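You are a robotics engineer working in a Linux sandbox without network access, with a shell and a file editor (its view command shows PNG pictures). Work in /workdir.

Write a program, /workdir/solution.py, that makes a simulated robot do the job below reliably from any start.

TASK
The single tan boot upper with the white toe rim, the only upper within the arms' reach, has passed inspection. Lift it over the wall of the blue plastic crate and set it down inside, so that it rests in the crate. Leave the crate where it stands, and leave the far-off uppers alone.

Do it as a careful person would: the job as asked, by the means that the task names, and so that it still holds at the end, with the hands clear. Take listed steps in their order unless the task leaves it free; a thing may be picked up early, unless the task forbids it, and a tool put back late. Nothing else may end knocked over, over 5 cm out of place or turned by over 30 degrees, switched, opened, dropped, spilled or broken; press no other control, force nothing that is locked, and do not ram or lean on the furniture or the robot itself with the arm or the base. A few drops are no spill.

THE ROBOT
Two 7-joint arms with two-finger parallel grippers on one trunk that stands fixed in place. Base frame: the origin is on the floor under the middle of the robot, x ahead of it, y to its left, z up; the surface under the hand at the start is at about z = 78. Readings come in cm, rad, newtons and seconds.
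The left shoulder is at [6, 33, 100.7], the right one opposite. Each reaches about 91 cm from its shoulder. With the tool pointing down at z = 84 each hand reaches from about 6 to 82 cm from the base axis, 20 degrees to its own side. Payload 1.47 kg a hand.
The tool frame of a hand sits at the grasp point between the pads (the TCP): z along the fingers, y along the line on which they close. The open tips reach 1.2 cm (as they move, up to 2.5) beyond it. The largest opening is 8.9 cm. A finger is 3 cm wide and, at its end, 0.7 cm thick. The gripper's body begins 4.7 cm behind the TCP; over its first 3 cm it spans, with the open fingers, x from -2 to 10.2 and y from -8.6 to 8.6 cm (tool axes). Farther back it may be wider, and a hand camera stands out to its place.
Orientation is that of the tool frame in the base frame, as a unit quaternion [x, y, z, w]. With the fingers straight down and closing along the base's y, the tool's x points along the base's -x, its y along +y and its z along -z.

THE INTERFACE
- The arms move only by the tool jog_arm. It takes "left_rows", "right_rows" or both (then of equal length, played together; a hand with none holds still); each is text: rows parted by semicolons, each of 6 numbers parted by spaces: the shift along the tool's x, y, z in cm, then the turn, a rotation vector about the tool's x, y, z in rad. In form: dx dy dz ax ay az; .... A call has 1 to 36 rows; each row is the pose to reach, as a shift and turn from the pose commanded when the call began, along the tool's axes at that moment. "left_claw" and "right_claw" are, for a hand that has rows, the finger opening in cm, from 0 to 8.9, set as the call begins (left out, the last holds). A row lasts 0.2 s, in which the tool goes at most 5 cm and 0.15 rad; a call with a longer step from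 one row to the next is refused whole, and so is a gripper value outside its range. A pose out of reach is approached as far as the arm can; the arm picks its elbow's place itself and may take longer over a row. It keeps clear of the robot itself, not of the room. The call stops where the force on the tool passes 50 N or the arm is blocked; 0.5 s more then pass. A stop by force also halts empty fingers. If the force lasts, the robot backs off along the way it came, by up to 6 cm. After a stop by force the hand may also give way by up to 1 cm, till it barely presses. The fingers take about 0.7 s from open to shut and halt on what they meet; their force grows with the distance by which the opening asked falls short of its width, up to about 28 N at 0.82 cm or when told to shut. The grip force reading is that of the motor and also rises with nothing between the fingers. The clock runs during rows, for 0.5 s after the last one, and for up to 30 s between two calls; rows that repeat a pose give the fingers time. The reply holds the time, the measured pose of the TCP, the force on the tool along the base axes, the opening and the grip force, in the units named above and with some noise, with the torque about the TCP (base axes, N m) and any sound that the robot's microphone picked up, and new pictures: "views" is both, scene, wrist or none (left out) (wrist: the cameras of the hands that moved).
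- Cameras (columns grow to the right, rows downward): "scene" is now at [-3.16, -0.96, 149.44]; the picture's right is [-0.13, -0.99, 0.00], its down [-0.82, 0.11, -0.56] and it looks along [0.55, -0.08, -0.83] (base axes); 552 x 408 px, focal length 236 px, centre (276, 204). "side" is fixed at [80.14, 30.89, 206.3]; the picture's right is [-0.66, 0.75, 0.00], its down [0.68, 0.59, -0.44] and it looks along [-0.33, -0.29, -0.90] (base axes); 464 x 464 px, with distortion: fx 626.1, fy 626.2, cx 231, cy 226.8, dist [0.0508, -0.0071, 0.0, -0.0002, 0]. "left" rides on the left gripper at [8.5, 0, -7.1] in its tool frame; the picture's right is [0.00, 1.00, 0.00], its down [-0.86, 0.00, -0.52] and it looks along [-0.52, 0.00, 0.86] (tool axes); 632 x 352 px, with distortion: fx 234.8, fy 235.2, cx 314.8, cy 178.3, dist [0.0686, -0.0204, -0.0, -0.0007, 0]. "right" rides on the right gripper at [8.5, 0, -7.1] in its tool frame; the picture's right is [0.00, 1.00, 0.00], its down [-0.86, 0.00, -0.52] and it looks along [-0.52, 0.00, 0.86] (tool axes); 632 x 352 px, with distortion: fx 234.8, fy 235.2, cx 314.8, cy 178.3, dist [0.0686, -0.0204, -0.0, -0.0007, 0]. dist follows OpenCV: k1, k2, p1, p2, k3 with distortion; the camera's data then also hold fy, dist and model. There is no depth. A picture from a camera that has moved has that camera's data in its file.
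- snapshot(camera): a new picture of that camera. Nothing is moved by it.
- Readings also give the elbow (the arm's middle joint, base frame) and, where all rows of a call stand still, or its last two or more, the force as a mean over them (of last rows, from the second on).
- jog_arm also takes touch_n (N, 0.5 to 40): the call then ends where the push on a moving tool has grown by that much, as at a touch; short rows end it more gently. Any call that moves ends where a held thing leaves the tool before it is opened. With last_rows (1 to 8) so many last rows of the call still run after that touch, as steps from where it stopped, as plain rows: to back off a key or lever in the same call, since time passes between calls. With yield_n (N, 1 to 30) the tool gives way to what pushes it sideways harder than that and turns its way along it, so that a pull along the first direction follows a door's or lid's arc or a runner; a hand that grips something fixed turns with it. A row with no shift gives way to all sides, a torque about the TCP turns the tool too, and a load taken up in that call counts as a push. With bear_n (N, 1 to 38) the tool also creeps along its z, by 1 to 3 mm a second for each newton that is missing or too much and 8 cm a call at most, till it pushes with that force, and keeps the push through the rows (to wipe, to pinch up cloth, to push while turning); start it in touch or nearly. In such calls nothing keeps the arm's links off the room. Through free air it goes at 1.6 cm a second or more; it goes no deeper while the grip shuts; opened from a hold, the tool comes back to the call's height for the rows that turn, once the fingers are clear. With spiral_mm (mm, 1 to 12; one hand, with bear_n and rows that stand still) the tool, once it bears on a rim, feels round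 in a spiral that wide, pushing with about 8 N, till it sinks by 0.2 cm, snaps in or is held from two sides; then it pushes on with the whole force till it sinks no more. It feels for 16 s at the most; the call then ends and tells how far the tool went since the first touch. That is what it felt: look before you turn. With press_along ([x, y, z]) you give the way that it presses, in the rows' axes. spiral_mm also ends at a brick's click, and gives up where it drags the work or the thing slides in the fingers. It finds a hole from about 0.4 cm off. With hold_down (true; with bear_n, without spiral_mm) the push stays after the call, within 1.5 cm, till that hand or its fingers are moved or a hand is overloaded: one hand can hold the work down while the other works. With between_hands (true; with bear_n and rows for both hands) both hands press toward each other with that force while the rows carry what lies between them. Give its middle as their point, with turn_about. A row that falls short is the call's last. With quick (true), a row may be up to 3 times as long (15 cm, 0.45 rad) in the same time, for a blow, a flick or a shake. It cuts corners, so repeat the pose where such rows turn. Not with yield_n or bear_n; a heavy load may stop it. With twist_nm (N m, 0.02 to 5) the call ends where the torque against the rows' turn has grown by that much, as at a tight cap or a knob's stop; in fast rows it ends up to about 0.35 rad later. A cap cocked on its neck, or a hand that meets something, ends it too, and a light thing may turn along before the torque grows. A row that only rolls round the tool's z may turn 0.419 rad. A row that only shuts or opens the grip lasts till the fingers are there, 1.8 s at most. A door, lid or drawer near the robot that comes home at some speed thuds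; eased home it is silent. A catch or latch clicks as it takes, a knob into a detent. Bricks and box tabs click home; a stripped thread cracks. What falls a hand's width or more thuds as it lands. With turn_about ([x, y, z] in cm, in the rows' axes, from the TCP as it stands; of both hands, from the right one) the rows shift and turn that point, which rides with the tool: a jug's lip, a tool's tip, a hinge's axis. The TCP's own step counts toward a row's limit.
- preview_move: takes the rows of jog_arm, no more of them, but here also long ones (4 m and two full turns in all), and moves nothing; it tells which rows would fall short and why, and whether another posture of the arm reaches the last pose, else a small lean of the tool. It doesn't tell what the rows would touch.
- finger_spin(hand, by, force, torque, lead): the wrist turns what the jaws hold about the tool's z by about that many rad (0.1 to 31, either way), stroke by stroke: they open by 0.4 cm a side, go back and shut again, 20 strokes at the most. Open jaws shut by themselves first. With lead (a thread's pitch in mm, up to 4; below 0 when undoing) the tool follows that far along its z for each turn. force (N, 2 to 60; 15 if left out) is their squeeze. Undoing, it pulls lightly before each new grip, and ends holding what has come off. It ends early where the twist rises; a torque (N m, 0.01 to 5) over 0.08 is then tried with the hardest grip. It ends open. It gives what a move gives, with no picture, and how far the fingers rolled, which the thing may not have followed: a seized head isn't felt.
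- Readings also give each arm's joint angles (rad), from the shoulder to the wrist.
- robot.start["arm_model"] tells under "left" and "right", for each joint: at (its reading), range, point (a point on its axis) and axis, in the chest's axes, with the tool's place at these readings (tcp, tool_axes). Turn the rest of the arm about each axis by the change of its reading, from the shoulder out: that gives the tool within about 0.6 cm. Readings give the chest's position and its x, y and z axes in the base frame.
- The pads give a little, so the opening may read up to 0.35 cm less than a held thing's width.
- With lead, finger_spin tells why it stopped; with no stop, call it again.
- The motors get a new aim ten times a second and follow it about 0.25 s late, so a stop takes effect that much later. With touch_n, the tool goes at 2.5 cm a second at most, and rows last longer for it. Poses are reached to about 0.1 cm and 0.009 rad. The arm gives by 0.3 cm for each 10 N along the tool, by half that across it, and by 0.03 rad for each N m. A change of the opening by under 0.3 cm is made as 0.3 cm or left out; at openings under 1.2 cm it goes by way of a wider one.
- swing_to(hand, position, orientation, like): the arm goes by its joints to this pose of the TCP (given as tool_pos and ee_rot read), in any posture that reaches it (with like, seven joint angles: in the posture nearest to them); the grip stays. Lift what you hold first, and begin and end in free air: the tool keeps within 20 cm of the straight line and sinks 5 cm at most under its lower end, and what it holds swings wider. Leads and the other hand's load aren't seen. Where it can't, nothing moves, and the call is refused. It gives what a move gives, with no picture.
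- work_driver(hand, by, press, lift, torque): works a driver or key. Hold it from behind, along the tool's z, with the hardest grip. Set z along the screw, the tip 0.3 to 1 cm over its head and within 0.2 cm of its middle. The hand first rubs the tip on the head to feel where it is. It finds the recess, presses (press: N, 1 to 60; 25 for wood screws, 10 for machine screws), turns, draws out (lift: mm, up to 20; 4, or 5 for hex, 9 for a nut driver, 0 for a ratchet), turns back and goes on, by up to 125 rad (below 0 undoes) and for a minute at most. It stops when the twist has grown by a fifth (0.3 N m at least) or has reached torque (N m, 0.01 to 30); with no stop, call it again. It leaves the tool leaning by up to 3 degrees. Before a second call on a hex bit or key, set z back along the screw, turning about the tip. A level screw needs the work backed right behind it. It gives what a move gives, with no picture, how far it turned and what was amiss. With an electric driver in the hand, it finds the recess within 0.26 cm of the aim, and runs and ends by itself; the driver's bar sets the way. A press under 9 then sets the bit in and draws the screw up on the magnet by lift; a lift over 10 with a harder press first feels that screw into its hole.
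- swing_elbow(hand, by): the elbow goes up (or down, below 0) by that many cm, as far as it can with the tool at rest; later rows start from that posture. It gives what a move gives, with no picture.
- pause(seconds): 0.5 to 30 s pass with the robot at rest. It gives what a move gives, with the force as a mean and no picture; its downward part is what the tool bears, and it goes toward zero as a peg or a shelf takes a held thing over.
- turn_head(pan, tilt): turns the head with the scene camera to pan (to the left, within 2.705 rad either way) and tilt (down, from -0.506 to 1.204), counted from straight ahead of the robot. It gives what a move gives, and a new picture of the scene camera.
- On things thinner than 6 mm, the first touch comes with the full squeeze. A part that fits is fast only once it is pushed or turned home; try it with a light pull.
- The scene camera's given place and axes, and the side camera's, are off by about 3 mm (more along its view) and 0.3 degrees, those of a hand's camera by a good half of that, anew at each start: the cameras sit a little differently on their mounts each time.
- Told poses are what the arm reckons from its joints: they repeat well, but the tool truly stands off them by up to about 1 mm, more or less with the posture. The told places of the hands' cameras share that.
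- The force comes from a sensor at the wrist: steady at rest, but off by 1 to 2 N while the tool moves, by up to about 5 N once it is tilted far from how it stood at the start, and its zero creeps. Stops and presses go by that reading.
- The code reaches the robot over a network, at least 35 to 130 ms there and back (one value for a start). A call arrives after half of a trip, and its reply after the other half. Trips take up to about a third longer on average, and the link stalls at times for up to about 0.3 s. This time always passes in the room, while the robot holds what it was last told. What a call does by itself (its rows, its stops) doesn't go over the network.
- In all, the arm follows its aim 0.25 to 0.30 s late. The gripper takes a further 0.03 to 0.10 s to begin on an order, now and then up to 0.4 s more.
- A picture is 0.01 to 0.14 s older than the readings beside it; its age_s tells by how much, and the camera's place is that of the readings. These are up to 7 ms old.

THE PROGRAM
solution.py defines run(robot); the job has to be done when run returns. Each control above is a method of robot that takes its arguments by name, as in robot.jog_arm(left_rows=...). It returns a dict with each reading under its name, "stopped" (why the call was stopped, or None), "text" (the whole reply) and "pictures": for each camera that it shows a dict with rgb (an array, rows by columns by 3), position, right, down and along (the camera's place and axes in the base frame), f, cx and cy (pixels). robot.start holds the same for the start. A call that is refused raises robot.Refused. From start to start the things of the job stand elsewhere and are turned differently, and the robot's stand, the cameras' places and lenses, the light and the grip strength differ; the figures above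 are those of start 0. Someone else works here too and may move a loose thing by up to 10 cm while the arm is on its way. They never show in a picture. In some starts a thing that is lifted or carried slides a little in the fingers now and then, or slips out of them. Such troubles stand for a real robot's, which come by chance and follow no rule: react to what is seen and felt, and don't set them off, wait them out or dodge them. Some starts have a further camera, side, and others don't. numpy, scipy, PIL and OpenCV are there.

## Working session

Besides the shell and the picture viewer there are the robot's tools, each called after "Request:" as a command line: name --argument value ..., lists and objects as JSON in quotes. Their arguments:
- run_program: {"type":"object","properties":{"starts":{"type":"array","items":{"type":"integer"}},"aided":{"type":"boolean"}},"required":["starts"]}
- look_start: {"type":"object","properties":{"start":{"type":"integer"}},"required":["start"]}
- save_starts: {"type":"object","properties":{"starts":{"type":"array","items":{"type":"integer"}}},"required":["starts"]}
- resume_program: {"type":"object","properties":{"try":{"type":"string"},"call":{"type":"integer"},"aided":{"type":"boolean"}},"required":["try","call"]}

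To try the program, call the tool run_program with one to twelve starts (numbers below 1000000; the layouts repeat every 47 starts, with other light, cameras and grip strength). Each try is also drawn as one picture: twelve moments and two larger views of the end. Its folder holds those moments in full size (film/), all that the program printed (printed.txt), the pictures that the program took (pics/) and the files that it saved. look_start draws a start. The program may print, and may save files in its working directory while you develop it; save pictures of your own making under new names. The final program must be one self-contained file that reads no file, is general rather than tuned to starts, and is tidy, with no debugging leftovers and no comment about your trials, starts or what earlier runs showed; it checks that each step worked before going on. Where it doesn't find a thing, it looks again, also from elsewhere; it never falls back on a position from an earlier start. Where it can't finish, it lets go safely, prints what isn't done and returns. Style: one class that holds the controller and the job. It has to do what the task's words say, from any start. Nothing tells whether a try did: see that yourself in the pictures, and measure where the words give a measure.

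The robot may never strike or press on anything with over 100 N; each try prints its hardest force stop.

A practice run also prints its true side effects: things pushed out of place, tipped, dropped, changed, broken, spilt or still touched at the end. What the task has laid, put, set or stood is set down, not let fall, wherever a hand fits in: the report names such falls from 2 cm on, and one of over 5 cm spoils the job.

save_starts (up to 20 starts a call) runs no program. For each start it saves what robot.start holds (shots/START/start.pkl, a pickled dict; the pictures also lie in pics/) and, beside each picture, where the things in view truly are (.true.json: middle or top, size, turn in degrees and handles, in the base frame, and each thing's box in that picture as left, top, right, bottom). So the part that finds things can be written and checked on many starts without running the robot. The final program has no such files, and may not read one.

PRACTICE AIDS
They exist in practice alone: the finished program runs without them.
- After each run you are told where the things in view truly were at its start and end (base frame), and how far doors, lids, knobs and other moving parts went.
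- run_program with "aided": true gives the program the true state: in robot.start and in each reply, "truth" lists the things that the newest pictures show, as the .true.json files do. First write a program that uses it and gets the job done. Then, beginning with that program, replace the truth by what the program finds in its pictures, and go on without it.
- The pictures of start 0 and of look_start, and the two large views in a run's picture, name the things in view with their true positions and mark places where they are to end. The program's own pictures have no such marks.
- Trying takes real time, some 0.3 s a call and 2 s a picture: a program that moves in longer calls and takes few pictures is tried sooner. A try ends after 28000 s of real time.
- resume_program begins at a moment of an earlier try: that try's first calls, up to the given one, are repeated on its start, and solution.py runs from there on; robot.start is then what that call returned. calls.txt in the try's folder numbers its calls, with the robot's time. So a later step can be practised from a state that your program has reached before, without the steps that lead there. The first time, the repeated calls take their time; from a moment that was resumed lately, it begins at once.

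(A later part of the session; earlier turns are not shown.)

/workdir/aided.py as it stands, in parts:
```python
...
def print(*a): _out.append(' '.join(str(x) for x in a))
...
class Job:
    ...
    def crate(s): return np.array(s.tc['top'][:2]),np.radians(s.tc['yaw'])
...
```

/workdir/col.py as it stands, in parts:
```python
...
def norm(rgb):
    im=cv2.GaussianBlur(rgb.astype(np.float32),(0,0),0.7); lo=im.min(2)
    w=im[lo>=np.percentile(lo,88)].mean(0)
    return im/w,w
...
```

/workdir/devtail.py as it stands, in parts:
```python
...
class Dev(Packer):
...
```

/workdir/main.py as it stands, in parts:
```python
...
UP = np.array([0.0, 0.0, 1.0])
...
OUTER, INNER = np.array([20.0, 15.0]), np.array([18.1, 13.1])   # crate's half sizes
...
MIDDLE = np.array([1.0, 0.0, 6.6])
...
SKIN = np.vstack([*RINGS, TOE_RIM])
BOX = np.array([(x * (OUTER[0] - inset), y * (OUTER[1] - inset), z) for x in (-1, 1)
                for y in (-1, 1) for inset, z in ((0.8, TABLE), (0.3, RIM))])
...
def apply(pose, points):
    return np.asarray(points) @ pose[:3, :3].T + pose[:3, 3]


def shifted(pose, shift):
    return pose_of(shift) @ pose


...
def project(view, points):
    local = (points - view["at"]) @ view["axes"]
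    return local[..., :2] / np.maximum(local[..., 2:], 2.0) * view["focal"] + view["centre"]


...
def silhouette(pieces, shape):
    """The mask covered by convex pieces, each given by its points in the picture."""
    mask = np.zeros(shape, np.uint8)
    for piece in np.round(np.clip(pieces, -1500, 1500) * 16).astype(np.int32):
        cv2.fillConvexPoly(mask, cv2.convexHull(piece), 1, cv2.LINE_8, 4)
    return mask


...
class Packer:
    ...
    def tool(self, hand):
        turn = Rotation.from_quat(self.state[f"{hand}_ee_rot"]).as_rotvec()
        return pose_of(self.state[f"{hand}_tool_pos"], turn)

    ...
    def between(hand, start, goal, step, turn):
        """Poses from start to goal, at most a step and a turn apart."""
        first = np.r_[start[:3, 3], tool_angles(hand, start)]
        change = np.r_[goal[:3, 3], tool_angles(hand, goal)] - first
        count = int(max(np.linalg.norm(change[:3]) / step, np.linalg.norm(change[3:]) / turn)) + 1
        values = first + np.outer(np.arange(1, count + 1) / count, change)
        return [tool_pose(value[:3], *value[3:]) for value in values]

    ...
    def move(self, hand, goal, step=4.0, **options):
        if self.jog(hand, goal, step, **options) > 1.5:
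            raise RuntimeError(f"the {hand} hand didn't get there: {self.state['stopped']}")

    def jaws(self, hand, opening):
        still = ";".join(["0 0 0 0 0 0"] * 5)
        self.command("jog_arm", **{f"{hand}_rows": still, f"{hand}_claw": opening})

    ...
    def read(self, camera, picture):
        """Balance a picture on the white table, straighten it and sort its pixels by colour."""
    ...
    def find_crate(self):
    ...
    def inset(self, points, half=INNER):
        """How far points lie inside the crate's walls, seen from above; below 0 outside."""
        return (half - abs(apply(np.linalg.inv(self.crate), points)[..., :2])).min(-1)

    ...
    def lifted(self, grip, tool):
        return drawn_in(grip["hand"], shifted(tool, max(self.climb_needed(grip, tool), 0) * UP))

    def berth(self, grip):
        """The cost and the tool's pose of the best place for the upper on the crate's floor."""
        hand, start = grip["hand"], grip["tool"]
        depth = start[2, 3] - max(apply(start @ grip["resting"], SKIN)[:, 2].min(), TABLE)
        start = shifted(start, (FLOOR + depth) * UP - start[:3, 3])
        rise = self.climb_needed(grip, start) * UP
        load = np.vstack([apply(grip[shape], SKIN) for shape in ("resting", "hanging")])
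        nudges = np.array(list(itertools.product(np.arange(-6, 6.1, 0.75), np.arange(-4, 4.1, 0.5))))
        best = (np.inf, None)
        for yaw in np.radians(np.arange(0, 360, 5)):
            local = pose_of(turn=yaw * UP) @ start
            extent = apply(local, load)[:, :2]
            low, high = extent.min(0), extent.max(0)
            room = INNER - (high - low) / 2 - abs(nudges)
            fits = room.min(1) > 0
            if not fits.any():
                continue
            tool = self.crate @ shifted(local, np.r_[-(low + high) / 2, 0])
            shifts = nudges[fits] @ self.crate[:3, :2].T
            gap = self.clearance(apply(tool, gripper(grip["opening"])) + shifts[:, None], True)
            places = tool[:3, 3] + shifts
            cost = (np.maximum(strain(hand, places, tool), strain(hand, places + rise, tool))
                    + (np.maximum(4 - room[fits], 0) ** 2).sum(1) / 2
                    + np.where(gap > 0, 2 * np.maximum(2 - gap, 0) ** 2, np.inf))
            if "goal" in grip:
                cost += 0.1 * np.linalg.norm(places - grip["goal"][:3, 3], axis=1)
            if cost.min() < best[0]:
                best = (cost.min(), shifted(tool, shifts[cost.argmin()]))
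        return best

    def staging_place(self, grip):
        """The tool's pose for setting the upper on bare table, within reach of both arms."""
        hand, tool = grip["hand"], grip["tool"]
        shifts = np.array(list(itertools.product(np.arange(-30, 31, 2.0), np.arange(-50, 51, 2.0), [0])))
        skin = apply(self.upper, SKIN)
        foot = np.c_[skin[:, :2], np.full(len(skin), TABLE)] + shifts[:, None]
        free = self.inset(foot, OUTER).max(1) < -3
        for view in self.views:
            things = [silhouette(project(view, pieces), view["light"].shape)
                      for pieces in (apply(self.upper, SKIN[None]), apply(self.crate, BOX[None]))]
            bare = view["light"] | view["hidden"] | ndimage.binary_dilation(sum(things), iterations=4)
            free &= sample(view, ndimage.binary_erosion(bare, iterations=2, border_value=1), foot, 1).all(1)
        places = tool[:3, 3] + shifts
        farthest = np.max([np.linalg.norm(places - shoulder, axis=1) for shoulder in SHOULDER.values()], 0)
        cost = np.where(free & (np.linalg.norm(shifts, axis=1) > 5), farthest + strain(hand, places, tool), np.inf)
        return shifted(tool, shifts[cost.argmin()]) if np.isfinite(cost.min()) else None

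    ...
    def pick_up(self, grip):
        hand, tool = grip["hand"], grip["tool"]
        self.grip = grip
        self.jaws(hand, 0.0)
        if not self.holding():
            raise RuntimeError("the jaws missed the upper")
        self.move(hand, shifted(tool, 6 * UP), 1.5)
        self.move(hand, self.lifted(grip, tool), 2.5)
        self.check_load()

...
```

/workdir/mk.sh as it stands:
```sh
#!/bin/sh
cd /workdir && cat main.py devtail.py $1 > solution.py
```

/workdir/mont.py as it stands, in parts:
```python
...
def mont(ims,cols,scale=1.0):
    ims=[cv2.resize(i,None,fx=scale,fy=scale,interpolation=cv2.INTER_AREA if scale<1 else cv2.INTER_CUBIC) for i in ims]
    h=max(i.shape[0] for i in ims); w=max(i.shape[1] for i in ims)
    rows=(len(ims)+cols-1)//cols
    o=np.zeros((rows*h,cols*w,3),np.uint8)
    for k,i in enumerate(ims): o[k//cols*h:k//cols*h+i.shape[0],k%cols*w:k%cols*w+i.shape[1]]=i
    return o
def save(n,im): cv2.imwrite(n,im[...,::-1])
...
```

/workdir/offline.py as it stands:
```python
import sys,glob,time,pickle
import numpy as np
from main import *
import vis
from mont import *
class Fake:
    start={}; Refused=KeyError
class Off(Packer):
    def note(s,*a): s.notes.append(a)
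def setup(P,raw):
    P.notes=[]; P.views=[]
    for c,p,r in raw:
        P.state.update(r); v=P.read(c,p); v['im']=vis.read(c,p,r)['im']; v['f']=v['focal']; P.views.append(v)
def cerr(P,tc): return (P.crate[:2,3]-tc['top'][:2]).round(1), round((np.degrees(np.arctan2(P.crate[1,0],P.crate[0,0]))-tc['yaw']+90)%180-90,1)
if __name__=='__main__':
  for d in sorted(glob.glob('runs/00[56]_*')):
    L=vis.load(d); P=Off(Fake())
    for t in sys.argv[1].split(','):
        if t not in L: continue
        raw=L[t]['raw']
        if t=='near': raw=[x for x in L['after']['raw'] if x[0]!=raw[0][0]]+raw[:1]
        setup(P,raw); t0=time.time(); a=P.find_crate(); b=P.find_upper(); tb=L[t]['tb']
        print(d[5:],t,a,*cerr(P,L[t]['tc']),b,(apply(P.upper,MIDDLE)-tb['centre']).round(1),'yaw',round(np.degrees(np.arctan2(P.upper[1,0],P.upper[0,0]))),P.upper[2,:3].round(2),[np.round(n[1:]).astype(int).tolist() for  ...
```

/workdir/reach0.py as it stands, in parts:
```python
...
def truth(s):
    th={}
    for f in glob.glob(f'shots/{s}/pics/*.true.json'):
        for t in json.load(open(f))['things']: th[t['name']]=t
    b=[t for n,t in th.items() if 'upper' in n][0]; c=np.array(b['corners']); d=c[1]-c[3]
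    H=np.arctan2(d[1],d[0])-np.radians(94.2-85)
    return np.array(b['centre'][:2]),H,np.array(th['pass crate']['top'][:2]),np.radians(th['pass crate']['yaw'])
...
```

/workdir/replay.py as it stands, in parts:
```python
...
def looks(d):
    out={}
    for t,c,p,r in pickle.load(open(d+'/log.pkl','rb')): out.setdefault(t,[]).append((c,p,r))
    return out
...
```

View /workdir/v/e.png

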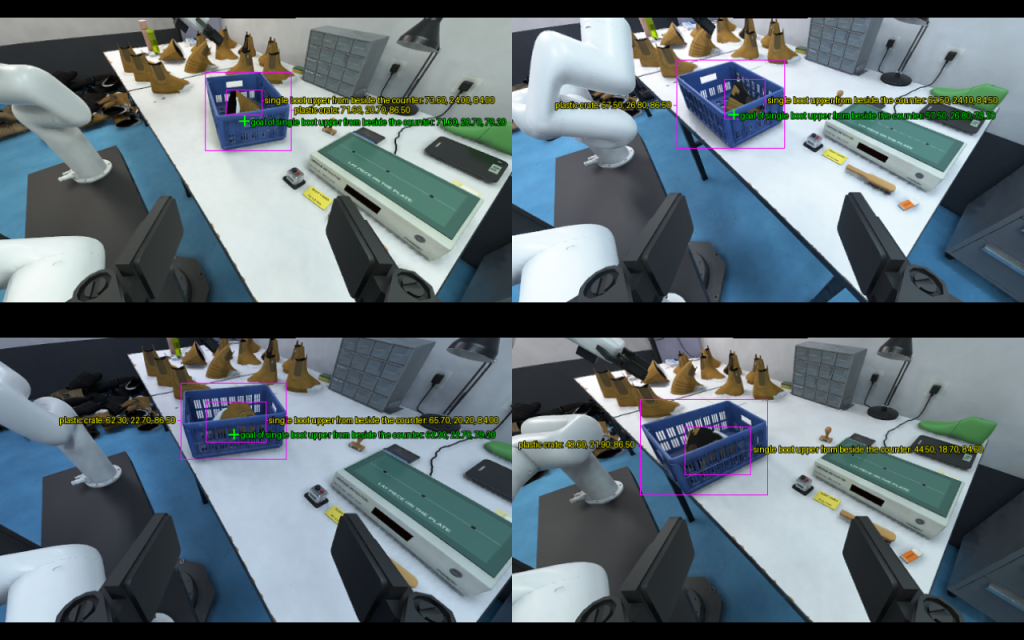

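Request:
run_program --starts '[48,97,146,242,478,949,4711,9417,47021,94025,470027,940028]'

```text
start 48: the program ran to its end; ended at 69 s after 41 calls; force stops 0; side effects: none; picture: runs/017_start48/film.png
truly, at the start (base frame, cm): single boot upper from beside the counter middle [48.3, -31.7, 84.6]; pass crate top [63.8, 20.6, 79.2], turned -162.0 degrees; plastic crate middle [63.8, 20.6, 86.5], turned -162.0 degrees; count key middle [67.3, -25.6, 83.1], slid to -0.0 (shut 0.0, open 0.5); zero key middle [67.1, -27.6, 83.1], slid to -0.0 (shut 0.0, open 0.5); tally counter middle [67.2, -26.4, 80.4], turned -94.0 degrees; detector test card middle [67.6, -36.4, 78.2], turned -88.0 degrees
truly, at the end (base frame, cm): single boot upper from beside the counter middle [59.7, 20.6, 85.8]; pass crate top [63.8, 20.6, 79.2], turned -162.0 degrees; plastic crate middle [63.8, 20.6, 86.5], turned -162.0 degrees
truly, parts that move: count key slides from 0 (shut) to 5 (open) mm: -0 at the start, -0 to -0 on the way, -0 at the end; zero key slides from 0 (shut) to 5 (open) mm: -0 at the start, -0 to -0 on the way, -0 at the end; detector power key slides from 0 (shut) to 2 (open) mm: -0 at the start, -0 to -0 on the way, -0 at the end
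Done: the upper rests in the crate.

start 97: the program ran to its end; ended at 66 s after 41 calls; force stops 0; side effects: none; picture: runs/017_start97/film.png
truly, at the start (base frame, cm): single boot upper from beside the counter middle [50.5, -33.1, 84.6]; pass crate top [72.5, 11.0, 79.2], turned -78.0 degrees; zero key middle [69.3, -28.9, 83.1], slid to -0.0 (shut 0.0, open 0.5); count key middle [69.4, -26.9, 83.1], slid to -0.0 (shut 0.0, open 0.5); tally counter middle [69.4, -27.7, 80.4], turned -94.0 degrees; detector test card middle [69.8, -37.8, 78.2], turned -88.0 degrees; suede brush middle [66.9, -52.2, 79.4], turned -86.0 degrees; plastic crate middle [72.5, 11.0, 86.5], turned -78.0 degrees
truly, at the end (base frame, cm): single boot upper from beside the counter middle [72.4, 7.8, 85.8]; pass crate top [72.5, 11.0, 79.2], turned -78.0 degrees; plastic crate middle [72.5, 11.0, 86.5], turned -78.0 degrees
truly, parts that move: zero key slides from 0 (shut) to 5 (open) mm: -0 at the start, -0 to -0 on the way, -0 at the end; count key slides from 0 (shut) to 5 (open) mm: -0 at the start, -0 to -0 on the way, -0 at the end; detector power key slides from 0 (shut) to 2 (open) mm: -0 at the start, -0 to -0 on the way, -0 at the end
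Done: the upper rests in the crate.

start 146: the program ran to its end; ended at 69 s after 42 calls; force stops 0; side effects: none; picture: runs/017_start146/film.png
truly, at the start (base frame, cm): single boot upper from beside the counter middle [44.1, -28.5, 84.6]; pass crate top [71.6, 20.7, 79.2], turned 68.0 degrees; count key middle [62.9, -21.9, 83.1], slid to -0.0 (shut 0.0, open 0.5); zero key middle [62.8, -23.9, 83.1], slid to -0.0 (shut 0.0, open 0.5); tally counter middle [62.9, -22.7, 80.4], turned -92.0 degrees; detector test card middle [63.5, -32.7, 78.2], turned -86.0 degrees; plastic crate middle [71.6, 20.7, 86.5], turned 68.0 degrees; suede brush middle [61.0, -47.2, 79.4], turned -84.0 degrees
truly, at the end (base frame, cm): single boot upper from beside the counter middle [74.1, 21.0, 85.8]; pass crate top [71.6, 20.7, 79.2], turned 68.0 degrees; plastic crate middle [71.6, 20.7, 86.5], turned 68.0 degrees
truly, parts that move: count key slides from 0 (shut) to 5 (open) mm: -0 at the start, -0 to -0 on the way, -0 at the end; zero key slides from 0 (shut) to 5 (open) mm: -0 at the start, -0 to -0 on the way, -0 at the end; detector power key slides from 0 (shut) to 2 (open) mm: -0 at the start, -0 to -0 on the way, -0 at the end
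Done: the upper rests in the crate.

start 242: the program ran to its end; ended at 69 s after 41 calls; force stops 0; side effects: none; picture: runs/017_start242/film.png
truly, at the start (base frame, cm): single boot upper from beside the counter middle [45.6, -27.9, 84.6]; pass crate top [57.4, 33.8, 79.2], turned -73.0 degrees; count key middle [63.7, -19.8, 83.1], slid to -0.0 (shut 0.0, open 0.5); zero key middle [63.8, -21.8, 83.1], slid to -0.0 (shut 0.0, open 0.5); plastic crate middle [57.4, 33.8, 86.5], turned -73.0 degrees; tally counter middle [63.8, -20.6, 80.4], turned -87.0 degrees; detector test card middle [65.2, -30.5, 78.2], turned -81.0 degrees
truly, at the end (base frame, cm): single boot upper from beside the counter middle [57.9, 30.4, 85.8]; pass crate top [57.4, 33.8, 79.2], turned -73.0 degrees; plastic crate middle [57.4, 33.8, 86.5], turned -73.0 degrees
truly, parts that move: count key slides from 0 (shut) to 5 (open) mm: -0 at the start, -0 to -0 on the way, -0 at the end; zero key slides from 0 (shut) to 5 (open) mm: -0 at the start, -0 to -0 on the way, -0 at the end; detector power key slides from 0 (shut) to 2 (open) mm: -0 at the start, -0 to -0 on the way, -0 at the end
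Done: the upper rests in the crate.

start 478: the program ran to its end; ended at 69 s after 42 calls; force stops 0; side effects: none; picture: runs/017_start478/film.png
truly, at the start (base frame, cm): single boot upper from beside the counter middle [46.8, -24.3, 84.6]; pass crate top [65.6, 33.6, 79.2], turned 172.0 degrees; plastic crate middle [65.6, 33.6, 86.5], turned 172.0 degrees; count key middle [65.1, -16.5, 83.1], slid to -0.0 (shut 0.0, open 0.5); zero key middle [65.1, -18.5, 83.1], slid to -0.0 (shut 0.0, open 0.5); tally counter middle [65.1, -17.3, 80.4], turned -89.0 degrees; detector test card middle [66.3, -27.3, 78.2], turned -83.0 degrees; suede brush middle [64.7, -41.9, 79.4], turned -81.0 degrees
truly, at the end (base frame, cm): single boot upper from beside the counter middle [68.6, 32.2, 85.8]; pass crate top [65.6, 33.6, 79.2], turned 172.0 degrees; plastic crate middle [65.6, 33.6, 86.5], turned 172.0 degrees
truly, parts that move: count key slides from 0 (shut) to 5 (open) mm: -0 at the start, -0 to -0 on the way, -0 at the end; zero key slides from 0 (shut) to 5 (open) mm: -0 at the start, -0 to -0 on the way, -0 at the end; detector power key slides from 0 (shut) to 2 (open) mm: -0 at the start, -0 to -0 on the way, -0 at the end
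Done: the upper rests in the crate.

start 949: the program ran to its end; ended at 71 s after 42 calls; force stops 0; side effects: none; picture: runs/017_start949/film.png
truly, at the start (base frame, cm): single boot upper from beside the counter middle [52.4, -26.8, 84.6]; pass crate top [68.8, 9.7, 79.2], turned -31.0 degrees; plastic crate middle [68.8, 9.7, 86.5], turned -31.0 degrees; zero key middle [70.8, -21.3, 83.1], slid to -0.0 (shut 0.0, open 0.5); count key middle [70.8, -19.3, 83.1], slid to -0.0 (shut 0.0, open 0.5); tally counter middle [70.8, -20.1, 80.4], turned -89.0 degrees; detector test card middle [71.9, -30.0, 78.2], turned -83.0 degrees
truly, at the end (base frame, cm): single boot upper from beside the counter middle [71.3, 7.2, 85.8]; pass crate top [68.8, 9.7, 79.2], turned -31.0 degrees; plastic crate middle [68.8, 9.7, 86.5], turned -31.0 degrees
truly, parts that move: zero key slides from 0 (shut) to 5 (open) mm: -0 at the start, -0 to -0 on the way, -0 at the end; count key slides from 0 (shut) to 5 (open) mm: -0 at the start, -0 to -0 on the way, -0 at the end; detector power key slides from 0 (shut) to 2 (open) mm: -0 at the start, -0 to -0 on the way, -0 at the end
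Done: the upper rests in the crate.

start 4711: the program ran to its end; ended at 68 s after 40 calls; force stops 0; side effects: none; picture: runs/017_start4711/film.png
truly, at the start (base frame, cm): single boot upper from beside the counter middle [56.5, -20.1, 84.6]; pass crate top [57.4, 26.8, 79.2], turned 95.0 degrees; plastic crate middle [57.4, 26.8, 86.5], turned 95.0 degrees
truly, at the end (base frame, cm): single boot upper from beside the counter middle [57.1, 23.8, 85.8]; pass crate top [57.4, 26.8, 79.2], turned 95.0 degrees; plastic crate middle [57.4, 26.8, 86.5], turned 95.0 degrees
truly, parts that move: count key slides from 0 (shut) to 5 (open) mm: -0 at the start, -0 to -0 on the way, -0 at the end; detector power key slides from 0 (shut) to 2 (open) mm: -0 at the start, -0 to -0 on the way, -0 at the end; zero key slides from 0 (shut) to 5 (open) mm: -0 at the start, -0 to -0 on the way, -0 at the end
Done: the upper rests in the crate.

start 9417: the program ran to its end; ended at 72 s after 41 calls; force stops 0; side effects: none; picture: runs/017_start9417/film.png
truly, at the start (base frame, cm): single boot upper from beside the counter middle [44.6, -29.8, 84.6]; pass crate top [67.1, 23.3, 79.2], turned -42.0 degrees; count key middle [63.3, -22.8, 83.1], slid to -0.0 (shut 0.0, open 0.5); zero key middle [63.2, -24.8, 83.1], slid to -0.0 (shut 0.0, open 0.5); plastic crate middle [67.1, 23.3, 86.5], turned -42.0 degrees; tally counter middle [63.2, -23.6, 80.4], turned -91.0 degrees; detector test card middle [64.0, -33.6, 78.2], turned -85.0 degrees
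truly, at the end (base frame, cm): single boot upper from beside the counter middle [69.4, 19.6, 85.8]; pass crate top [67.1, 23.3, 79.2], turned -42.0 degrees; plastic crate middle [67.1, 23.3, 86.5], turned -42.0 degrees
truly, parts that move: count key slides from 0 (shut) to 5 (open) mm: -0 at the start, -0 to -0 on the way, -0 at the end; zero key slides from 0 (shut) to 5 (open) mm: -0 at the start, -0 to -0 on the way, -0 at the end; detector power key slides from 0 (shut) to 2 (open) mm: -0 at the start, -0 to -0 on the way, -0 at the end
Done: the upper rests in the crate.

start 47021: the program ran to its end; ended at 66 s after 41 calls; force stops 0; side effects: none; picture: runs/017_start47021/film.png
truly, at the start (base frame, cm): single boot upper from beside the counter middle [46.3, -32.7, 84.6]; pass crate top [62.3, 22.7, 79.2], turned 157.0 degrees; plastic crate middle [62.3, 22.7, 86.5], turned 157.0 degrees; count key middle [65.3, -26.9, 83.1], slid to -0.0 (shut 0.0, open 0.5); zero key middle [65.2, -28.9, 83.1], slid to -0.0 (shut 0.0, open 0.5); tally counter middle [65.3, -27.7, 80.4], turned -95.0 degrees; detector test card middle [65.5, -37.7, 78.2], turned -89.0 degrees
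truly, at the end (base frame, cm): single boot upper from beside the counter middle [65.2, 20.4, 85.8]; pass crate top [62.3, 22.7, 79.2], turned 157.0 degrees; plastic crate middle [62.3, 22.7, 86.5], turned 157.0 degrees
truly, parts that move: count key slides from 0 (shut) to 5 (open) mm: -0 at the start, -0 to -0 on the way, -0 at the end; zero key slides from 0 (shut) to 5 (open) mm: -0 at the start, -0 to -0 on the way, -0 at the end; detector power key slides from 0 (shut) to 2 (open) mm: -0 at the start, -0 to -0 on the way, -0 at the end
Done: the upper rests in the crate.

start 94025: the program ran to its end; ended at 70 s after 43 calls; force stops 0; side effects: none; picture: runs/017_start94025/film.png
truly, at the start (base frame, cm): single boot upper from beside the counter middle [49.8, -32.3, 84.6]; pass crate top [66.5, -0.3, 79.2], turned 1.0 degrees; plastic crate middle [66.5, -0.3, 86.5], turned 1.0 degrees; zero key middle [68.4, -27.5, 83.1], slid to -0.0 (shut 0.0, open 0.5); count key middle [68.5, -25.5, 83.1], slid to -0.0 (shut 0.0, open 0.5); suede brush middle [66.8, -50.8, 79.4], turned -84.0 degrees; detector test card middle [69.2, -36.4, 78.2], turned -86.0 degrees; tally counter middle [68.5, -26.3, 80.4], turned -92.0 degrees; eraser middle [66.9, -63.8, 78.6], turned -22.0 degrees
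truly, at the end (base frame, cm): single boot upper from beside the counter middle [64.0, 0.8, 85.8]; pass crate top [66.5, 0.1, 79.2], turned 1.0 degrees; plastic crate middle [66.5, 0.1, 86.5], turned 1.0 degrees
truly, parts that move: zero key slides from 0 (shut) to 5 (open) mm: -0 at the start, -0 to -0 on the way, -0 at the end; count key slides from 0 (shut) to 5 (open) mm: -0 at the start, -0 to -0 on the way, -0 at the end; detector power key slides from 0 (shut) to 2 (open) mm: -0 at the start, -0 to -0 on the way, -0 at the end
Done: the upper rests in the crate.

start 470027: the program ran to its end; ended at 71 s after 43 calls; force stops 0; side effects: none; picture: runs/017_start470027/film.png
truly, at the start (base frame, cm): single boot upper from beside the counter middle [42.8, -38.5, 84.6]; pass crate top [64.1, 4.0, 79.2], turned -127.0 degrees; zero key middle [61.7, -34.9, 83.1], slid to -0.0 (shut 0.0, open 0.5); count key middle [61.9, -32.9, 83.1], slid to -0.0 (shut 0.0, open 0.5); tally counter middle [61.8, -33.7, 80.4], turned -95.0 degrees; detector test card middle [62.0, -43.7, 78.2], turned -89.0 degrees; plastic crate middle [64.1, 4.0, 86.5], turned -127.0 degrees; suede brush middle [58.7, -58.0, 79.4], turned -87.0 degrees; detector power key middle [67.3, -69.3, 82.9], slid to -0.0 (shut 0.0, open 0.2); eraser middle [58.0, -71.0, 78.6], turned -25.0 degrees; needle detector middle [80.6, -54.4, 82.1], turned -95.0 degrees
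truly, at the end (base frame, cm): single boot upper from beside the counter middle [61.8, 2.8, 85.8]; pass crate top [64.1, 4.0, 79.2], turned -127.0 degrees; plastic crate middle [64.1, 4.0, 86.5], turned -127.0 degrees
truly, parts that move: zero key slides from 0 (shut) to 5 (open) mm: -0 at the start, -0 to -0 on the way, -0 at the end; count key slides from 0 (shut) to 5 (open) mm: -0 at the start, -0 to -0 on the way, -0 at the end; detector power key slides from 0 (shut) to 2 (open) mm: -0 at the start, -0 to -0 on the way, -0 at the end
Done: the upper rests in the crate.

start 940028: the program ran to its end; ended at 65 s after 40 calls; force stops 0; side effects: none; picture: runs/017_start940028/film.png
truly, at the start (base frame, cm): single boot upper from beside the counter middle [47.2, -27.3, 84.6]; pass crate top [69.3, 15.0, 79.2], turned -113.0 degrees; zero key middle [65.9, -22.9, 83.1], slid to -0.0 (shut 0.0, open 0.5); count key middle [66.0, -20.9, 83.1], slid to -0.0 (shut 0.0, open 0.5); tally counter middle [66.0, -21.7, 80.4], turned -93.0 degrees; detector test card middle [66.5, -31.7, 78.2], turned -87.0 degrees; plastic crate middle [69.3, 15.0, 86.5], turned -113.0 degrees; suede brush middle [63.8, -46.2, 79.4], turned -85.0 degrees
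truly, at the end (base frame, cm): single boot upper from beside the counter middle [67.0, 12.1, 85.8]; pass crate top [69.3, 15.0, 79.2], turned -113.0 degrees; plastic crate middle [69.3, 15.0, 86.5], turned -113.0 degrees
truly, parts that move: zero key slides from 0 (shut) to 5 (open) mm: -0 at the start, -0 to -0 on the way, -0 at the end; count key slides from 0 (shut) to 5 (open) mm: -0 at the start, -0 to -0 on the way, -0 at the end; detector power key slides from 0 (shut) to 2 (open) mm: -0 at the start, -0 to -0 on the way, -0 at the end
Done: the upper rests in the crate.
```

```bash
cd /workdir && cat runs/017_start94025/log.txt | cut -c1-170
```

```text
== search
#1 t1 jog_arm left [ 45.8   6.8 108. ] [-180.   -0.    0.] F[ 0.2 -0.1 -0.3] op 8.88 el[ 10.  30. 130.]  
#2 t7 jog_arm left [ 26.  46. 122.] [-52.  78.   0.] F[ 1.  -0.7  0.1] op 8.88 el[-11.  29. 125.]  
#3 t8 jog_arm right [ 47.5 -40.5 108. ] [180.  -0.   0.] F[-0.2  0.  -0.2] op 8.88 el[  7. -27. 130.]  
#4 t12 jog_arm right [ 35.4 -43.6 115.9] [108.  44.   0.] F[-0.7  0.4  1.6] op 8.88 el[ 26. -27. 122.]  
#5 t19 swing_to right [ 26. -46. 122.] [52. 77. -0.] F[-1.5  1.9  0.7] op 8.88 el[ -5. -27. 128.]  
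#6 t20 turn_head right [ 26. -46. 122.] [52. 77.  0.] F[-1.6  2.   0.6] op 8.88 el[ -5. -27. 128.]  
    fit 160.0 184.4 160.0 [ 49.8 -32.2  84.6]
    L1 observe True crate [66.5  0.   0. ] ypr[1. 0. 0.] upper [ 49.6 -33.2  78. ] ypr[83.  0.  0.] [ 49.8 -32.2  84.6]
== approach
    plan 0.5 right open8.9 [ 49.6 -33.6  91.2] ypr[ 83. -36. 180.] -> [62.1  0.5 92.4] ypr[ 14. -36. 180.]
#11 t24 jog_arm right [ 49.3 -36.  102.4] [83. 36. -0.] F[-0.7  0.5  1.2] op 8.88 el[  9. -34. 130.]  
    fit 147.3 183.4 147.3 [ 49.8 -32.   84.6]
    fit 145.6 181.6 145.6 [ 49.7 -32.   84.6]
    L2 observe True crate [66.5 -0.2  0. ] ypr[0. 0. 0.] upper [ 49.6 -33.   78. ] ypr[80.  0.  0.] [ 49.8 -32.   84.6]
#15 t27 jog_arm right [ 49.3 -35.1  99.7] [83. 35. -0.] F[-0.6  0.4  1.3] op 8.88 el[  9. -34. 130.]  
#16 t31 jog_arm right [ 49.5 -33.4  91.1] [83. 36.  0.] F[-0.7  0.7  1.7] op 8.88 el[ 12. -35. 130.]  
    fit 138.6 159.8 138.6 [ 49.8 -32.2  84.6]
    fit 135.5 156.2 135.5 [ 49.8 -32.2  84.6]
    L3 observe True crate [66.  0.  0.] ypr[1. 0. 0.] upper [ 49.6 -33.2  78. ] ypr[79.  0.  0.] [ 49.8 -32.2  84.6]
== pick_up
#20 t36 jog_arm right [ 49.5 -33.5  91.2] [83. 36.  0.] F[-1.  -1.7  3.9] op 0.68 el[ 12. -35. 130.]  
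#21 t37 jog_arm right [ 49.5 -33.3  97.1] [82. 35.  0.] F[-0.5  0.9 -0.2] op 0.65 el[  9. -34. 130.]  
#22 t39 jog_arm right [ 49.4 -33.5 113.8] [83. 36. -0.] F[-0.4  0.2 -0.2] op 0.65 el[  8. -34. 130.]  
== check_load
    fit 146.4 191.2 142.1 [ 50.8 -32.7 106.7]
    hang [ 51.1 -33.8 100.1] ypr[67. -1. -6.]
== put_in_crate
    berth 0.1 [62.2  0.9 92.4] ypr[ 13. -36. 180.]
#26 t44 jog_arm right [ 62.2   1.  112.4] [14. 35. -0.] F[-0.4  1.2 -2.1] op 0.59 el[ 17. -30. 128.]  
== check_load
    fit 125.0 143.7 123.9 [ 63.   -0.  105.8]
    hang [62.4 -0.8 99.2] ypr[-10.  -5.  -8.]
    berth 0.1 [62.5  0.7 92.4] ypr[ 13. -36. 180.]
#30 t45 jog_arm right [ 62.5   0.6 112.7] [13. 36.  0.] F[-0.2  1.3 -1.6] op 0.59 el[ 17. -30. 128.]  
== lower
#31 t54 jog_arm right [62.5  0.6 93. ] [13. 36.  0.] F[-0.2  1.3  0.6] op 0.59 el[ 22. -29. 126.] stopped in row 27 (right hand): the force on the tool changed by as mu 
== let_go
#32 t56 jog_arm right [62.4  0.6 92.9] [13. 35. -0.] F[-0.3  1.2 -0.2] op 8.88 el[ 22. -29. 126.]  
#33 t58 jog_arm right [ 60.2   0.1 104.2] [13. 35. -0.] F[-0.2  0.9 -0.8] op 8.88 el[ 16. -30. 129.]  
== search
#34 t60 jog_arm right [ 60.1   0.1 107.9] [13. 35. -0.] F[-0.6  0.6 -1.1] op 8.88 el[ 15. -30. 129.]  
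#35 t64 jog_arm right [ 26.3 -46.2 121.8] [52. 78.  0.] F[-1.5  1.7  0.6] op 8.88 el[-20. -45. 106.]  
#36 t65 turn_head right [ 26.3 -46.2 121.8] [51. 78.  0.] F[-1.5  1.8  0.6] op 8.88 el[-20. -45. 106.]  
    fit 89.3 138.4 89.3 [63.4  0.7 86.4]
    fit 88.3 134.9 88.3 [63.5  1.  85.8]
    L6 observe True crate [66.8  0.2  0. ] ypr[0. 0. 0.] upper [62.5  0.6 79.8] ypr[ 9. -1.  0.] [63.4  0.7 86.4]
== look_down_on
#40 t69 jog_arm left [ 54.8   5.6 116.1] [-30.  46.   0.] F[ 0.7 -0.3  0.1] op 8.88 el[ -1.  15. 124.]  
    fit 121.0 144.0 121.0 [63.7  1.  86.4]
    fit 125.2 146.6 125.2 [64.   1.  85.8]
    L7 observe True crate [66.2  0.2  0. ] ypr[0. 0. 0.] upper [62.8  0.8 79.8] ypr[10. -1.  0.] [63.7  1.  86.4]
```

View /workdir/runs/017_start94025/film.png

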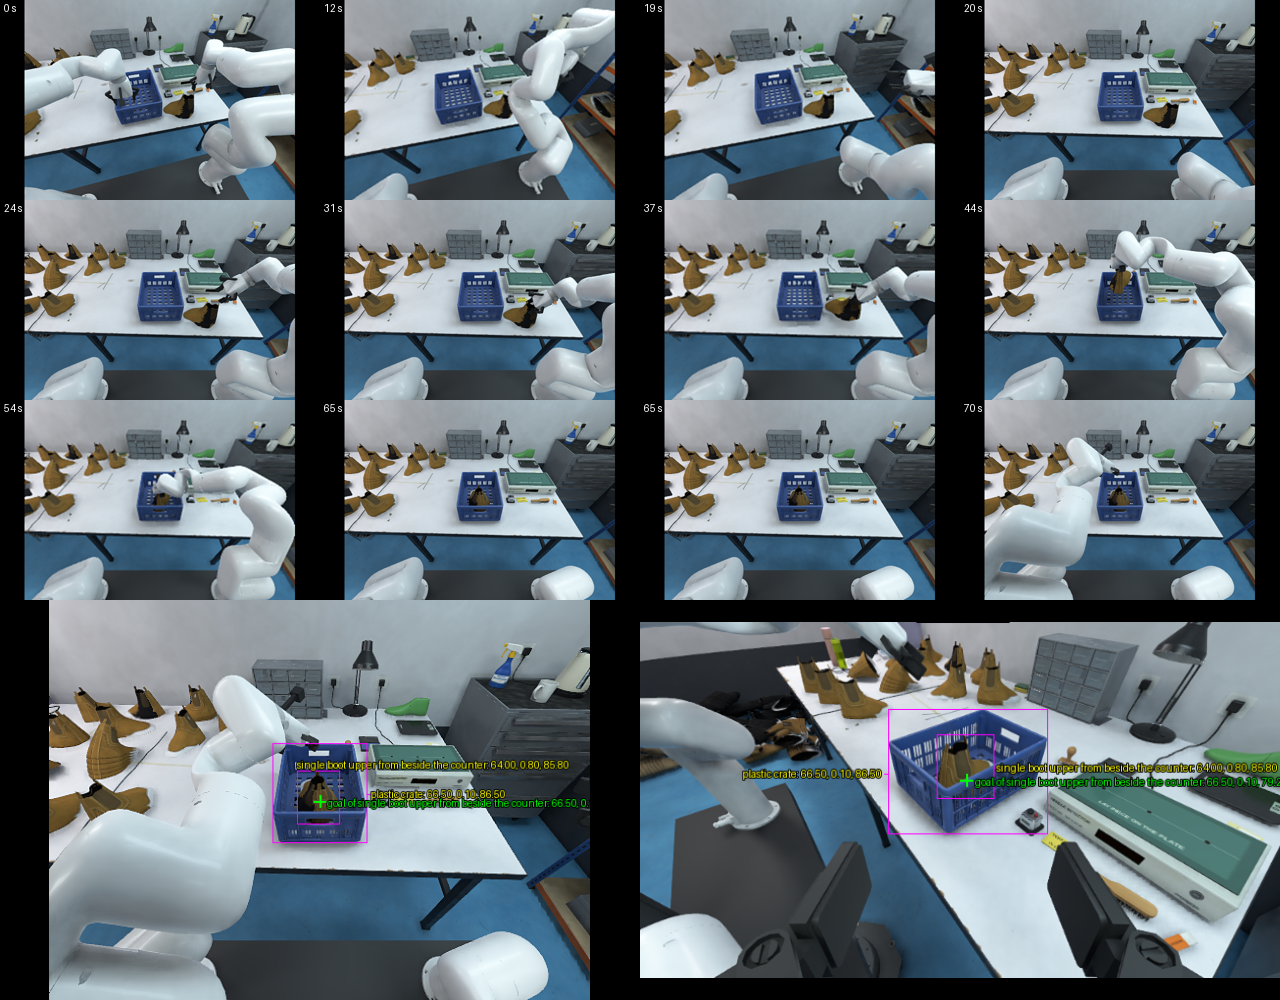

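```bash
cd /workdir && python3 - <<'E'
from replay import *
import reach0
print(reach0.truth(25))
L=looks('runs/017_start94025'); P=Off(Fake()); ref=None; ims=[]
for t,raw in L.items():
    if t=='L7': break
    o=[]
    for c,p,r in raw[:2]:
        g=cv2.cvtColor(p['rgb'],cv2.COLOR_RGB2GRAY).astype(np.float32)
        if t=='L1':
            ref=ref or {}; setup(P,raw); P.find_crate(); v=P.views[0 if c=='scene' else 1]
            m=silhouette(project(v,apply(P.crate,BOX[None]*[1,1,0]+[[[0,0,78],[0,0,90]]*4])),g.shape); ref[c]=(g,m)
        w=np.eye(2,3,dtype=np.float32)
        m=ref[c][1]&(p['rgb'][...,2].astype(int)>p['rgb'][...,0]*1.3).astype(np.uint8)
        m=cv2.dilate(m,np.ones((3,3),np.uint8))
        try: _,w=cv2.findTransformECC(ref[c][0],g,w,cv2.MOTION_TRANSLATION,(3,50,1e-4),m,3); o.append((c,w[:,2].round(2).tolist()))
        except Exception as e: o.append((c,'x'))
        if c=='left': ims.append(lab(p['rgb'][40:260,150:480],t))
    print(t,[(c,[round(x,2) for x in w]) if w!='x' else c for c,w in o])
save('v/e.png',mont(ims,3,1.2))
E
```

```text
(array([ 49.8, -32.3]), np.float64(1.4956209661954898), array([66.5, -0.3]), np.float64(0.017453292519943295))
L1 [('scene', [-0.0, 0.0]), ('left', [-0.0, -0.0])]
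L2 [('scene', [0.39, 0.01]), ('left', [0.03, 0.02])]
L3 [('scene', [0.05, 0.02]), ('left', [0.01, 0.03])]
L4 [('scene', [-0.55, -0.17]), ('left', [-0.45, 0.4])]
L5 [('scene', [-0.47, -0.09]), ('left', [-0.93, 0.18])]
L6 [('scene', [-1.28, -0.01]), ('left', [-0.94, 0.22])]
```

View /workdir/v/e.png

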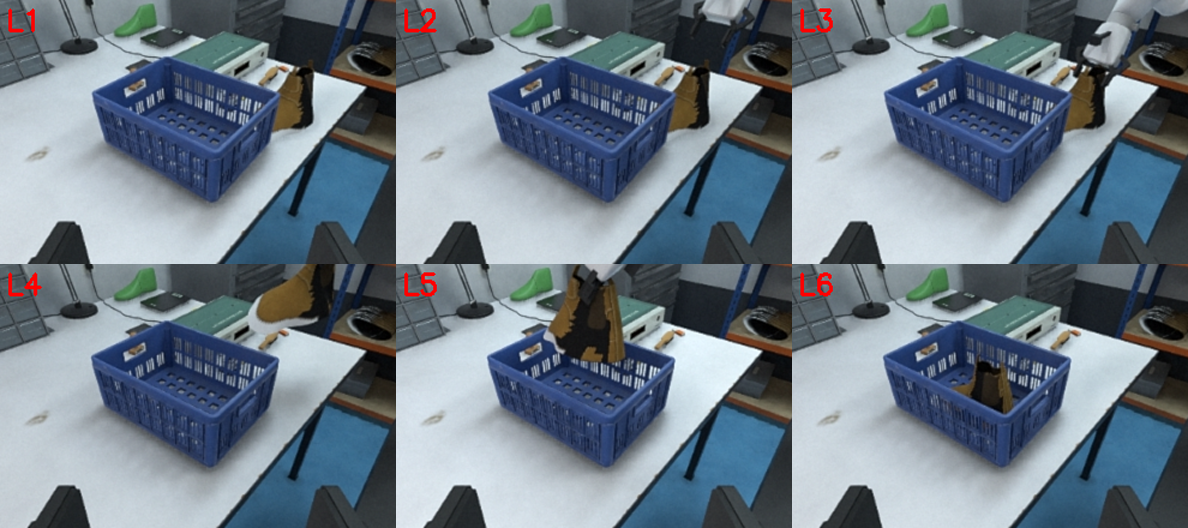

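```bash
cd /workdir && python3 - <<'E'
s=open('main.py').read()
s=s.replace('''    def berth(self, grip):''','''    def off_the_wall(self, grip):
        """The tool's pose with the upper just raised, and drawn back if it is near the crate."""
        load = np.vstack([apply(grip["tool"] @ grip[shape], SKIN) for shape in ("resting", "hanging")])
        shifts = np.array(list(itertools.product(range(-3, 4), range(-3, 4), [2])))
        gaps = -self.inset(load + shifts[:, None], OUTER).max(1)
        gains = np.minimum(gaps, 3) - 0.5 * np.linalg.norm(shifts[:, :2], axis=1)
        return shifted(grip["tool"], shifts[gains.argmax()])

    def berth(self, grip):''')
s=s.replace('''        hand, tool = grip["hand"], grip["tool"]
        self.grip = grip
''','''        hand, tool = grip["hand"], self.off_the_wall(grip)
        self.grip = grip
''')
s=s.replace('''        self.move(hand, shifted(tool, 6 * UP), 1.5)
        self.move(hand, self.lifted(grip, tool), 2.5)
''','''        for goal in (tool, shifted(tool, 5 * UP), self.lifted(grip, tool)):
            self.move(hand, goal, 2.0)
''')
open('main.py','w').write(s)
E
cat > t_drop.py <<'E'


_carry = Dev.carry_over
def carry_over(s, goal):
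    if not getattr(s, 'dropped', False):
        s.dropped = True; g = s.grip; h = g['hand']
        want = [-3.0, -1.0, 0.0, 1.5][int(abs(s.robot.start['left_tool_pos'][0]) * 100) % 4]
        P = s.between(h, s.tool(h), s.lifted(g, goal), 0.5, 0.1)
        p = next(p for p in P if s.inset(apply(p @ g['hanging'], MIDDLE), OUTER) > want)
        s.move(h, p, 2.5); s.jaws(h, 5.0); s.jaws(h, 0.0); print('let fall at', want)
    _carry(s, goal)
Dev.carry_over = carry_over
E
./mk.sh t_drop.py
```

```text
(no output)
```

Request:
run_program --starts '[25,27,29,30,12,7]'

```text
start 25: the program ran to its end; ended at 78 s after 45 calls; force stops 0; side effects: none; picture: runs/018_start25/film.png
truly, at the start (base frame, cm): single boot upper from beside the counter middle [49.8, -32.3, 84.6]; pass crate top [66.5, -0.3, 79.2], turned 1.0 degrees; plastic crate middle [66.5, -0.3, 86.5], turned 1.0 degrees; zero key middle [68.4, -27.5, 83.1], slid to -0.0 (shut 0.0, open 0.5); count key middle [68.5, -25.5, 83.1], slid to -0.0 (shut 0.0, open 0.5); tally counter middle [68.5, -26.3, 80.4], turned -92.0 degrees; detector test card middle [69.2, -36.4, 78.2], turned -86.0 degrees
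truly, at the end (base frame, cm): single boot upper from beside the counter middle [68.2, 2.8, 85.8]; pass crate top [66.5, 0.0, 79.2], turned 1.0 degrees; plastic crate middle [66.5, 0.0, 86.5], turned 1.0 degrees
truly, parts that move: zero key slides from 0 (shut) to 5 (open) mm: -0 at the start, -0 to -0 on the way, -0 at the end; count key slides from 0 (shut) to 5 (open) mm: -0 at the start, -0 to -0 on the way, -0 at the end; detector power key slides from 0 (shut) to 2 (open) mm: -0 at the start, -0 to -0 on the way, -0 at the end
let fall at -1.0
Done: the upper rests in the crate.

start 27: the program ran to its end; ended at 80 s after 57 calls; force stops 0; side effects: upper e is still touched; picture: runs/018_start27/film.png
truly, at the start (base frame, cm): single boot upper from beside the counter middle [42.8, -38.5, 84.6]; pass crate top [64.1, 4.0, 79.2], turned -127.0 degrees; plastic crate middle [64.1, 4.0, 86.5], turned -127.0 degrees; count key middle [61.9, -32.9, 83.1], slid to -0.0 (shut 0.0, open 0.5); zero key middle [61.7, -34.9, 83.1], slid to -0.0 (shut 0.0, open 0.5); tally counter middle [61.8, -33.7, 80.4], turned -95.0 degrees; detector test card middle [62.0, -43.7, 78.2], turned -89.0 degrees
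truly, at the end (base frame, cm): single boot upper from beside the counter middle [24.2, -20.3, 75.0]; pass crate top [64.1, 4.0, 79.2], turned -127.0 degrees; count key middle [61.9, -32.9, 83.1], slid to -0.0 (shut 0.0, open 0.5); zero key middle [61.7, -34.9, 83.1], slid to -0.0 (shut 0.0, open 0.5); tally counter middle [61.8, -33.7, 80.4], turned -95.0 degrees; plastic crate middle [64.1, 4.0, 86.5], turned -127.0 degrees; detector test card middle [62.0, -43.7, 78.2], turned -89.0 degrees
truly, parts that move: count key slides from 0 (shut) to 5 (open) mm: -0 at the start, -0 to -0 on the way, -0 at the end; zero key slides from 0 (shut) to 5 (open) mm: -0 at the start, -0 to -0 on the way, -0 at the end; detector power key slides from 0 (shut) to 2 (open) mm: -0 at the start, -0 to -0 on the way, -0 at the end
let fall at -3.0
Starting over: the upper has slipped out
Not done: the upper or the crate is nowhere to be seen.

start 29: the program ran to its end; ended at 85 s after 58 calls; force stops 0; side effects: upper e on the floor; picture: runs/018_start29/film.png
truly, at the start (base frame, cm): single boot upper from beside the counter middle [48.9, -31.7, 84.6]; pass crate top [53.2, 13.7, 79.2], turned -95.0 degrees; zero key middle [67.8, -28.2, 83.1], slid to -0.0 (shut 0.0, open 0.5); count key middle [68.0, -26.2, 83.1], slid to -0.0 (shut 0.0, open 0.5); tally counter middle [67.9, -27.0, 80.4], turned -95.0 degrees; plastic crate middle [53.2, 13.7, 86.5], turned -95.0 degrees; detector test card middle [68.0, -37.0, 78.2], turned -89.0 degrees; suede brush middle [64.7, -51.3, 79.4], turned -87.0 degrees
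truly, at the end (base frame, cm): single boot upper from beside the counter middle [39.0, -23.0, 6.6]; pass crate top [53.2, 13.7, 79.2], turned -95.0 degrees; count key middle [68.0, -26.2, 83.1], slid to -0.0 (shut 0.0, open 0.5); zero key middle [67.8, -28.2, 83.1], slid to -0.0 (shut 0.0, open 0.5); tally counter middle [67.9, -27.0, 80.4], turned -95.0 degrees; detector test card middle [68.0, -37.0, 78.2], turned -89.0 degrees
truly, parts that move: zero key slides from 0 (shut) to 5 (open) mm: -0 at the start, -0 to -0 on the way, -0 at the end; count key slides from 0 (shut) to 5 (open) mm: -0 at the start, -0 to -0 on the way, -0 at the end; detector power key slides from 0 (shut) to 2 (open) mm: -0 at the start, -0 to -0 on the way, -0 at the end
let fall at -3.0
Starting over: the upper has slipped out
Not done: the upper or the crate is nowhere to be seen.

start 30: the program ran to its end; ended at 78 s after 47 calls; force stops 0; side effects: none; picture: runs/018_start30/film.png
truly, at the start (base frame, cm): single boot upper from beside the counter middle [49.7, -26.1, 84.6]; pass crate top [59.7, 21.7, 79.2], turned 10.0 degrees; plastic crate middle [59.7, 21.7, 86.5], turned 10.0 degrees; count key middle [67.4, -16.9, 83.1], slid to -0.0 (shut 0.0, open 0.5); zero key middle [67.6, -18.9, 83.1], slid to -0.0 (shut 0.0, open 0.5); tally counter middle [67.5, -17.7, 80.4], turned -84.0 degrees; detector test card middle [69.5, -27.5, 78.2], turned -78.0 degrees; suede brush middle [69.0, -42.2, 79.4], turned -76.0 degrees
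truly, at the end (base frame, cm): single boot upper from beside the counter middle [60.8, 17.7, 85.8]; pass crate top [59.7, 21.7, 79.2], turned 10.0 degrees; plastic crate middle [59.7, 21.7, 86.5], turned 10.0 degrees
truly, parts that move: count key slides from 0 (shut) to 5 (open) mm: -0 at the start, -0 to -0 on the way, -0 at the end; zero key slides from 0 (shut) to 5 (open) mm: -0 at the start, -0 to -0 on the way, -0 at the end; detector power key slides from 0 (shut) to 2 (open) mm: -0 at the start, -0 to -0 on the way, -0 at the end
let fall at 1.5
Done: the upper rests in the crate.

start 12: the program ran to its end; ended at 117 s after 70 calls; force stops 0; side effects: none; picture: runs/018_start12/film.png
truly, at the start (base frame, cm): single boot upper from beside the counter middle [49.7, -27.6, 84.6]; pass crate top [54.9, 25.4, 79.2], turned -122.0 degrees; count key middle [67.3, -18.3, 83.1], slid to -0.0 (shut 0.0, open 0.5); zero key middle [67.5, -20.3, 83.1], slid to -0.0 (shut 0.0, open 0.5); plastic crate middle [54.9, 25.4, 86.5], turned -122.0 degrees; tally counter middle [67.4, -19.1, 80.4], turned -83.0 degrees; detector test card middle [69.5, -28.9, 78.2], turned -77.0 degrees
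truly, at the end (base frame, cm): single boot upper from beside the counter middle [50.5, 23.2, 84.0]; pass crate top [54.9, 25.4, 79.2], turned -122.0 degrees; plastic crate middle [54.9, 25.4, 86.5], turned -122.0 degrees
truly, parts that move: count key slides from 0 (shut) to 5 (open) mm: -0 at the start, -0 to -0 on the way, -0 at the end; zero key slides from 0 (shut) to 5 (open) mm: -0 at the start, -0 to -0 on the way, -0 at the end; detector power key slides from 0 (shut) to 2 (open) mm: -0 at the start, -0 to -0 on the way, -0 at the end
let fall at -3.0
Starting over: the upper has slipped out
Done: the upper rests in the crate.

start 7: the program ran to its end; ended at 128 s after 87 calls; force stops 0; side effects: none; picture: runs/018_start7/film.png
truly, at the start (base frame, cm): single boot upper from beside the counter middle [45.6, -27.9, 84.6]; pass crate top [57.4, 33.8, 79.2], turned -73.0 degrees; count key middle [63.7, -19.8, 83.1], slid to -0.0 (shut 0.0, open 0.5); zero key middle [63.8, -21.8, 83.1], slid to -0.0 (shut 0.0, open 0.5); plastic crate middle [57.4, 33.8, 86.5], turned -73.0 degrees; tally counter middle [63.8, -20.6, 80.4], turned -87.0 degrees; detector test card middle [65.2, -30.5, 78.2], turned -81.0 degrees; suede brush middle [63.9, -45.1, 79.4], turned -79.0 degrees
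truly, at the end (base frame, cm): single boot upper from beside the counter middle [54.3, 28.5, 84.0]; pass crate top [57.4, 33.8, 79.2], turned -73.0 degrees; plastic crate middle [57.4, 33.8, 86.5], turned -73.0 degrees
truly, parts that move: count key slides from 0 (shut) to 5 (open) mm: -0 at the start, -0 to -0 on the way, -0 at the end; zero key slides from 0 (shut) to 5 (open) mm: -0 at the start, -0 to -0 on the way, -0 at the end; detector power key slides from 0 (shut) to 2 (open) mm: -0 at the start, -0 to -0 on the way, -0 at the end
let fall at 1.5
Starting over: the upper has slipped out
Done: the upper rests in the crate.
```

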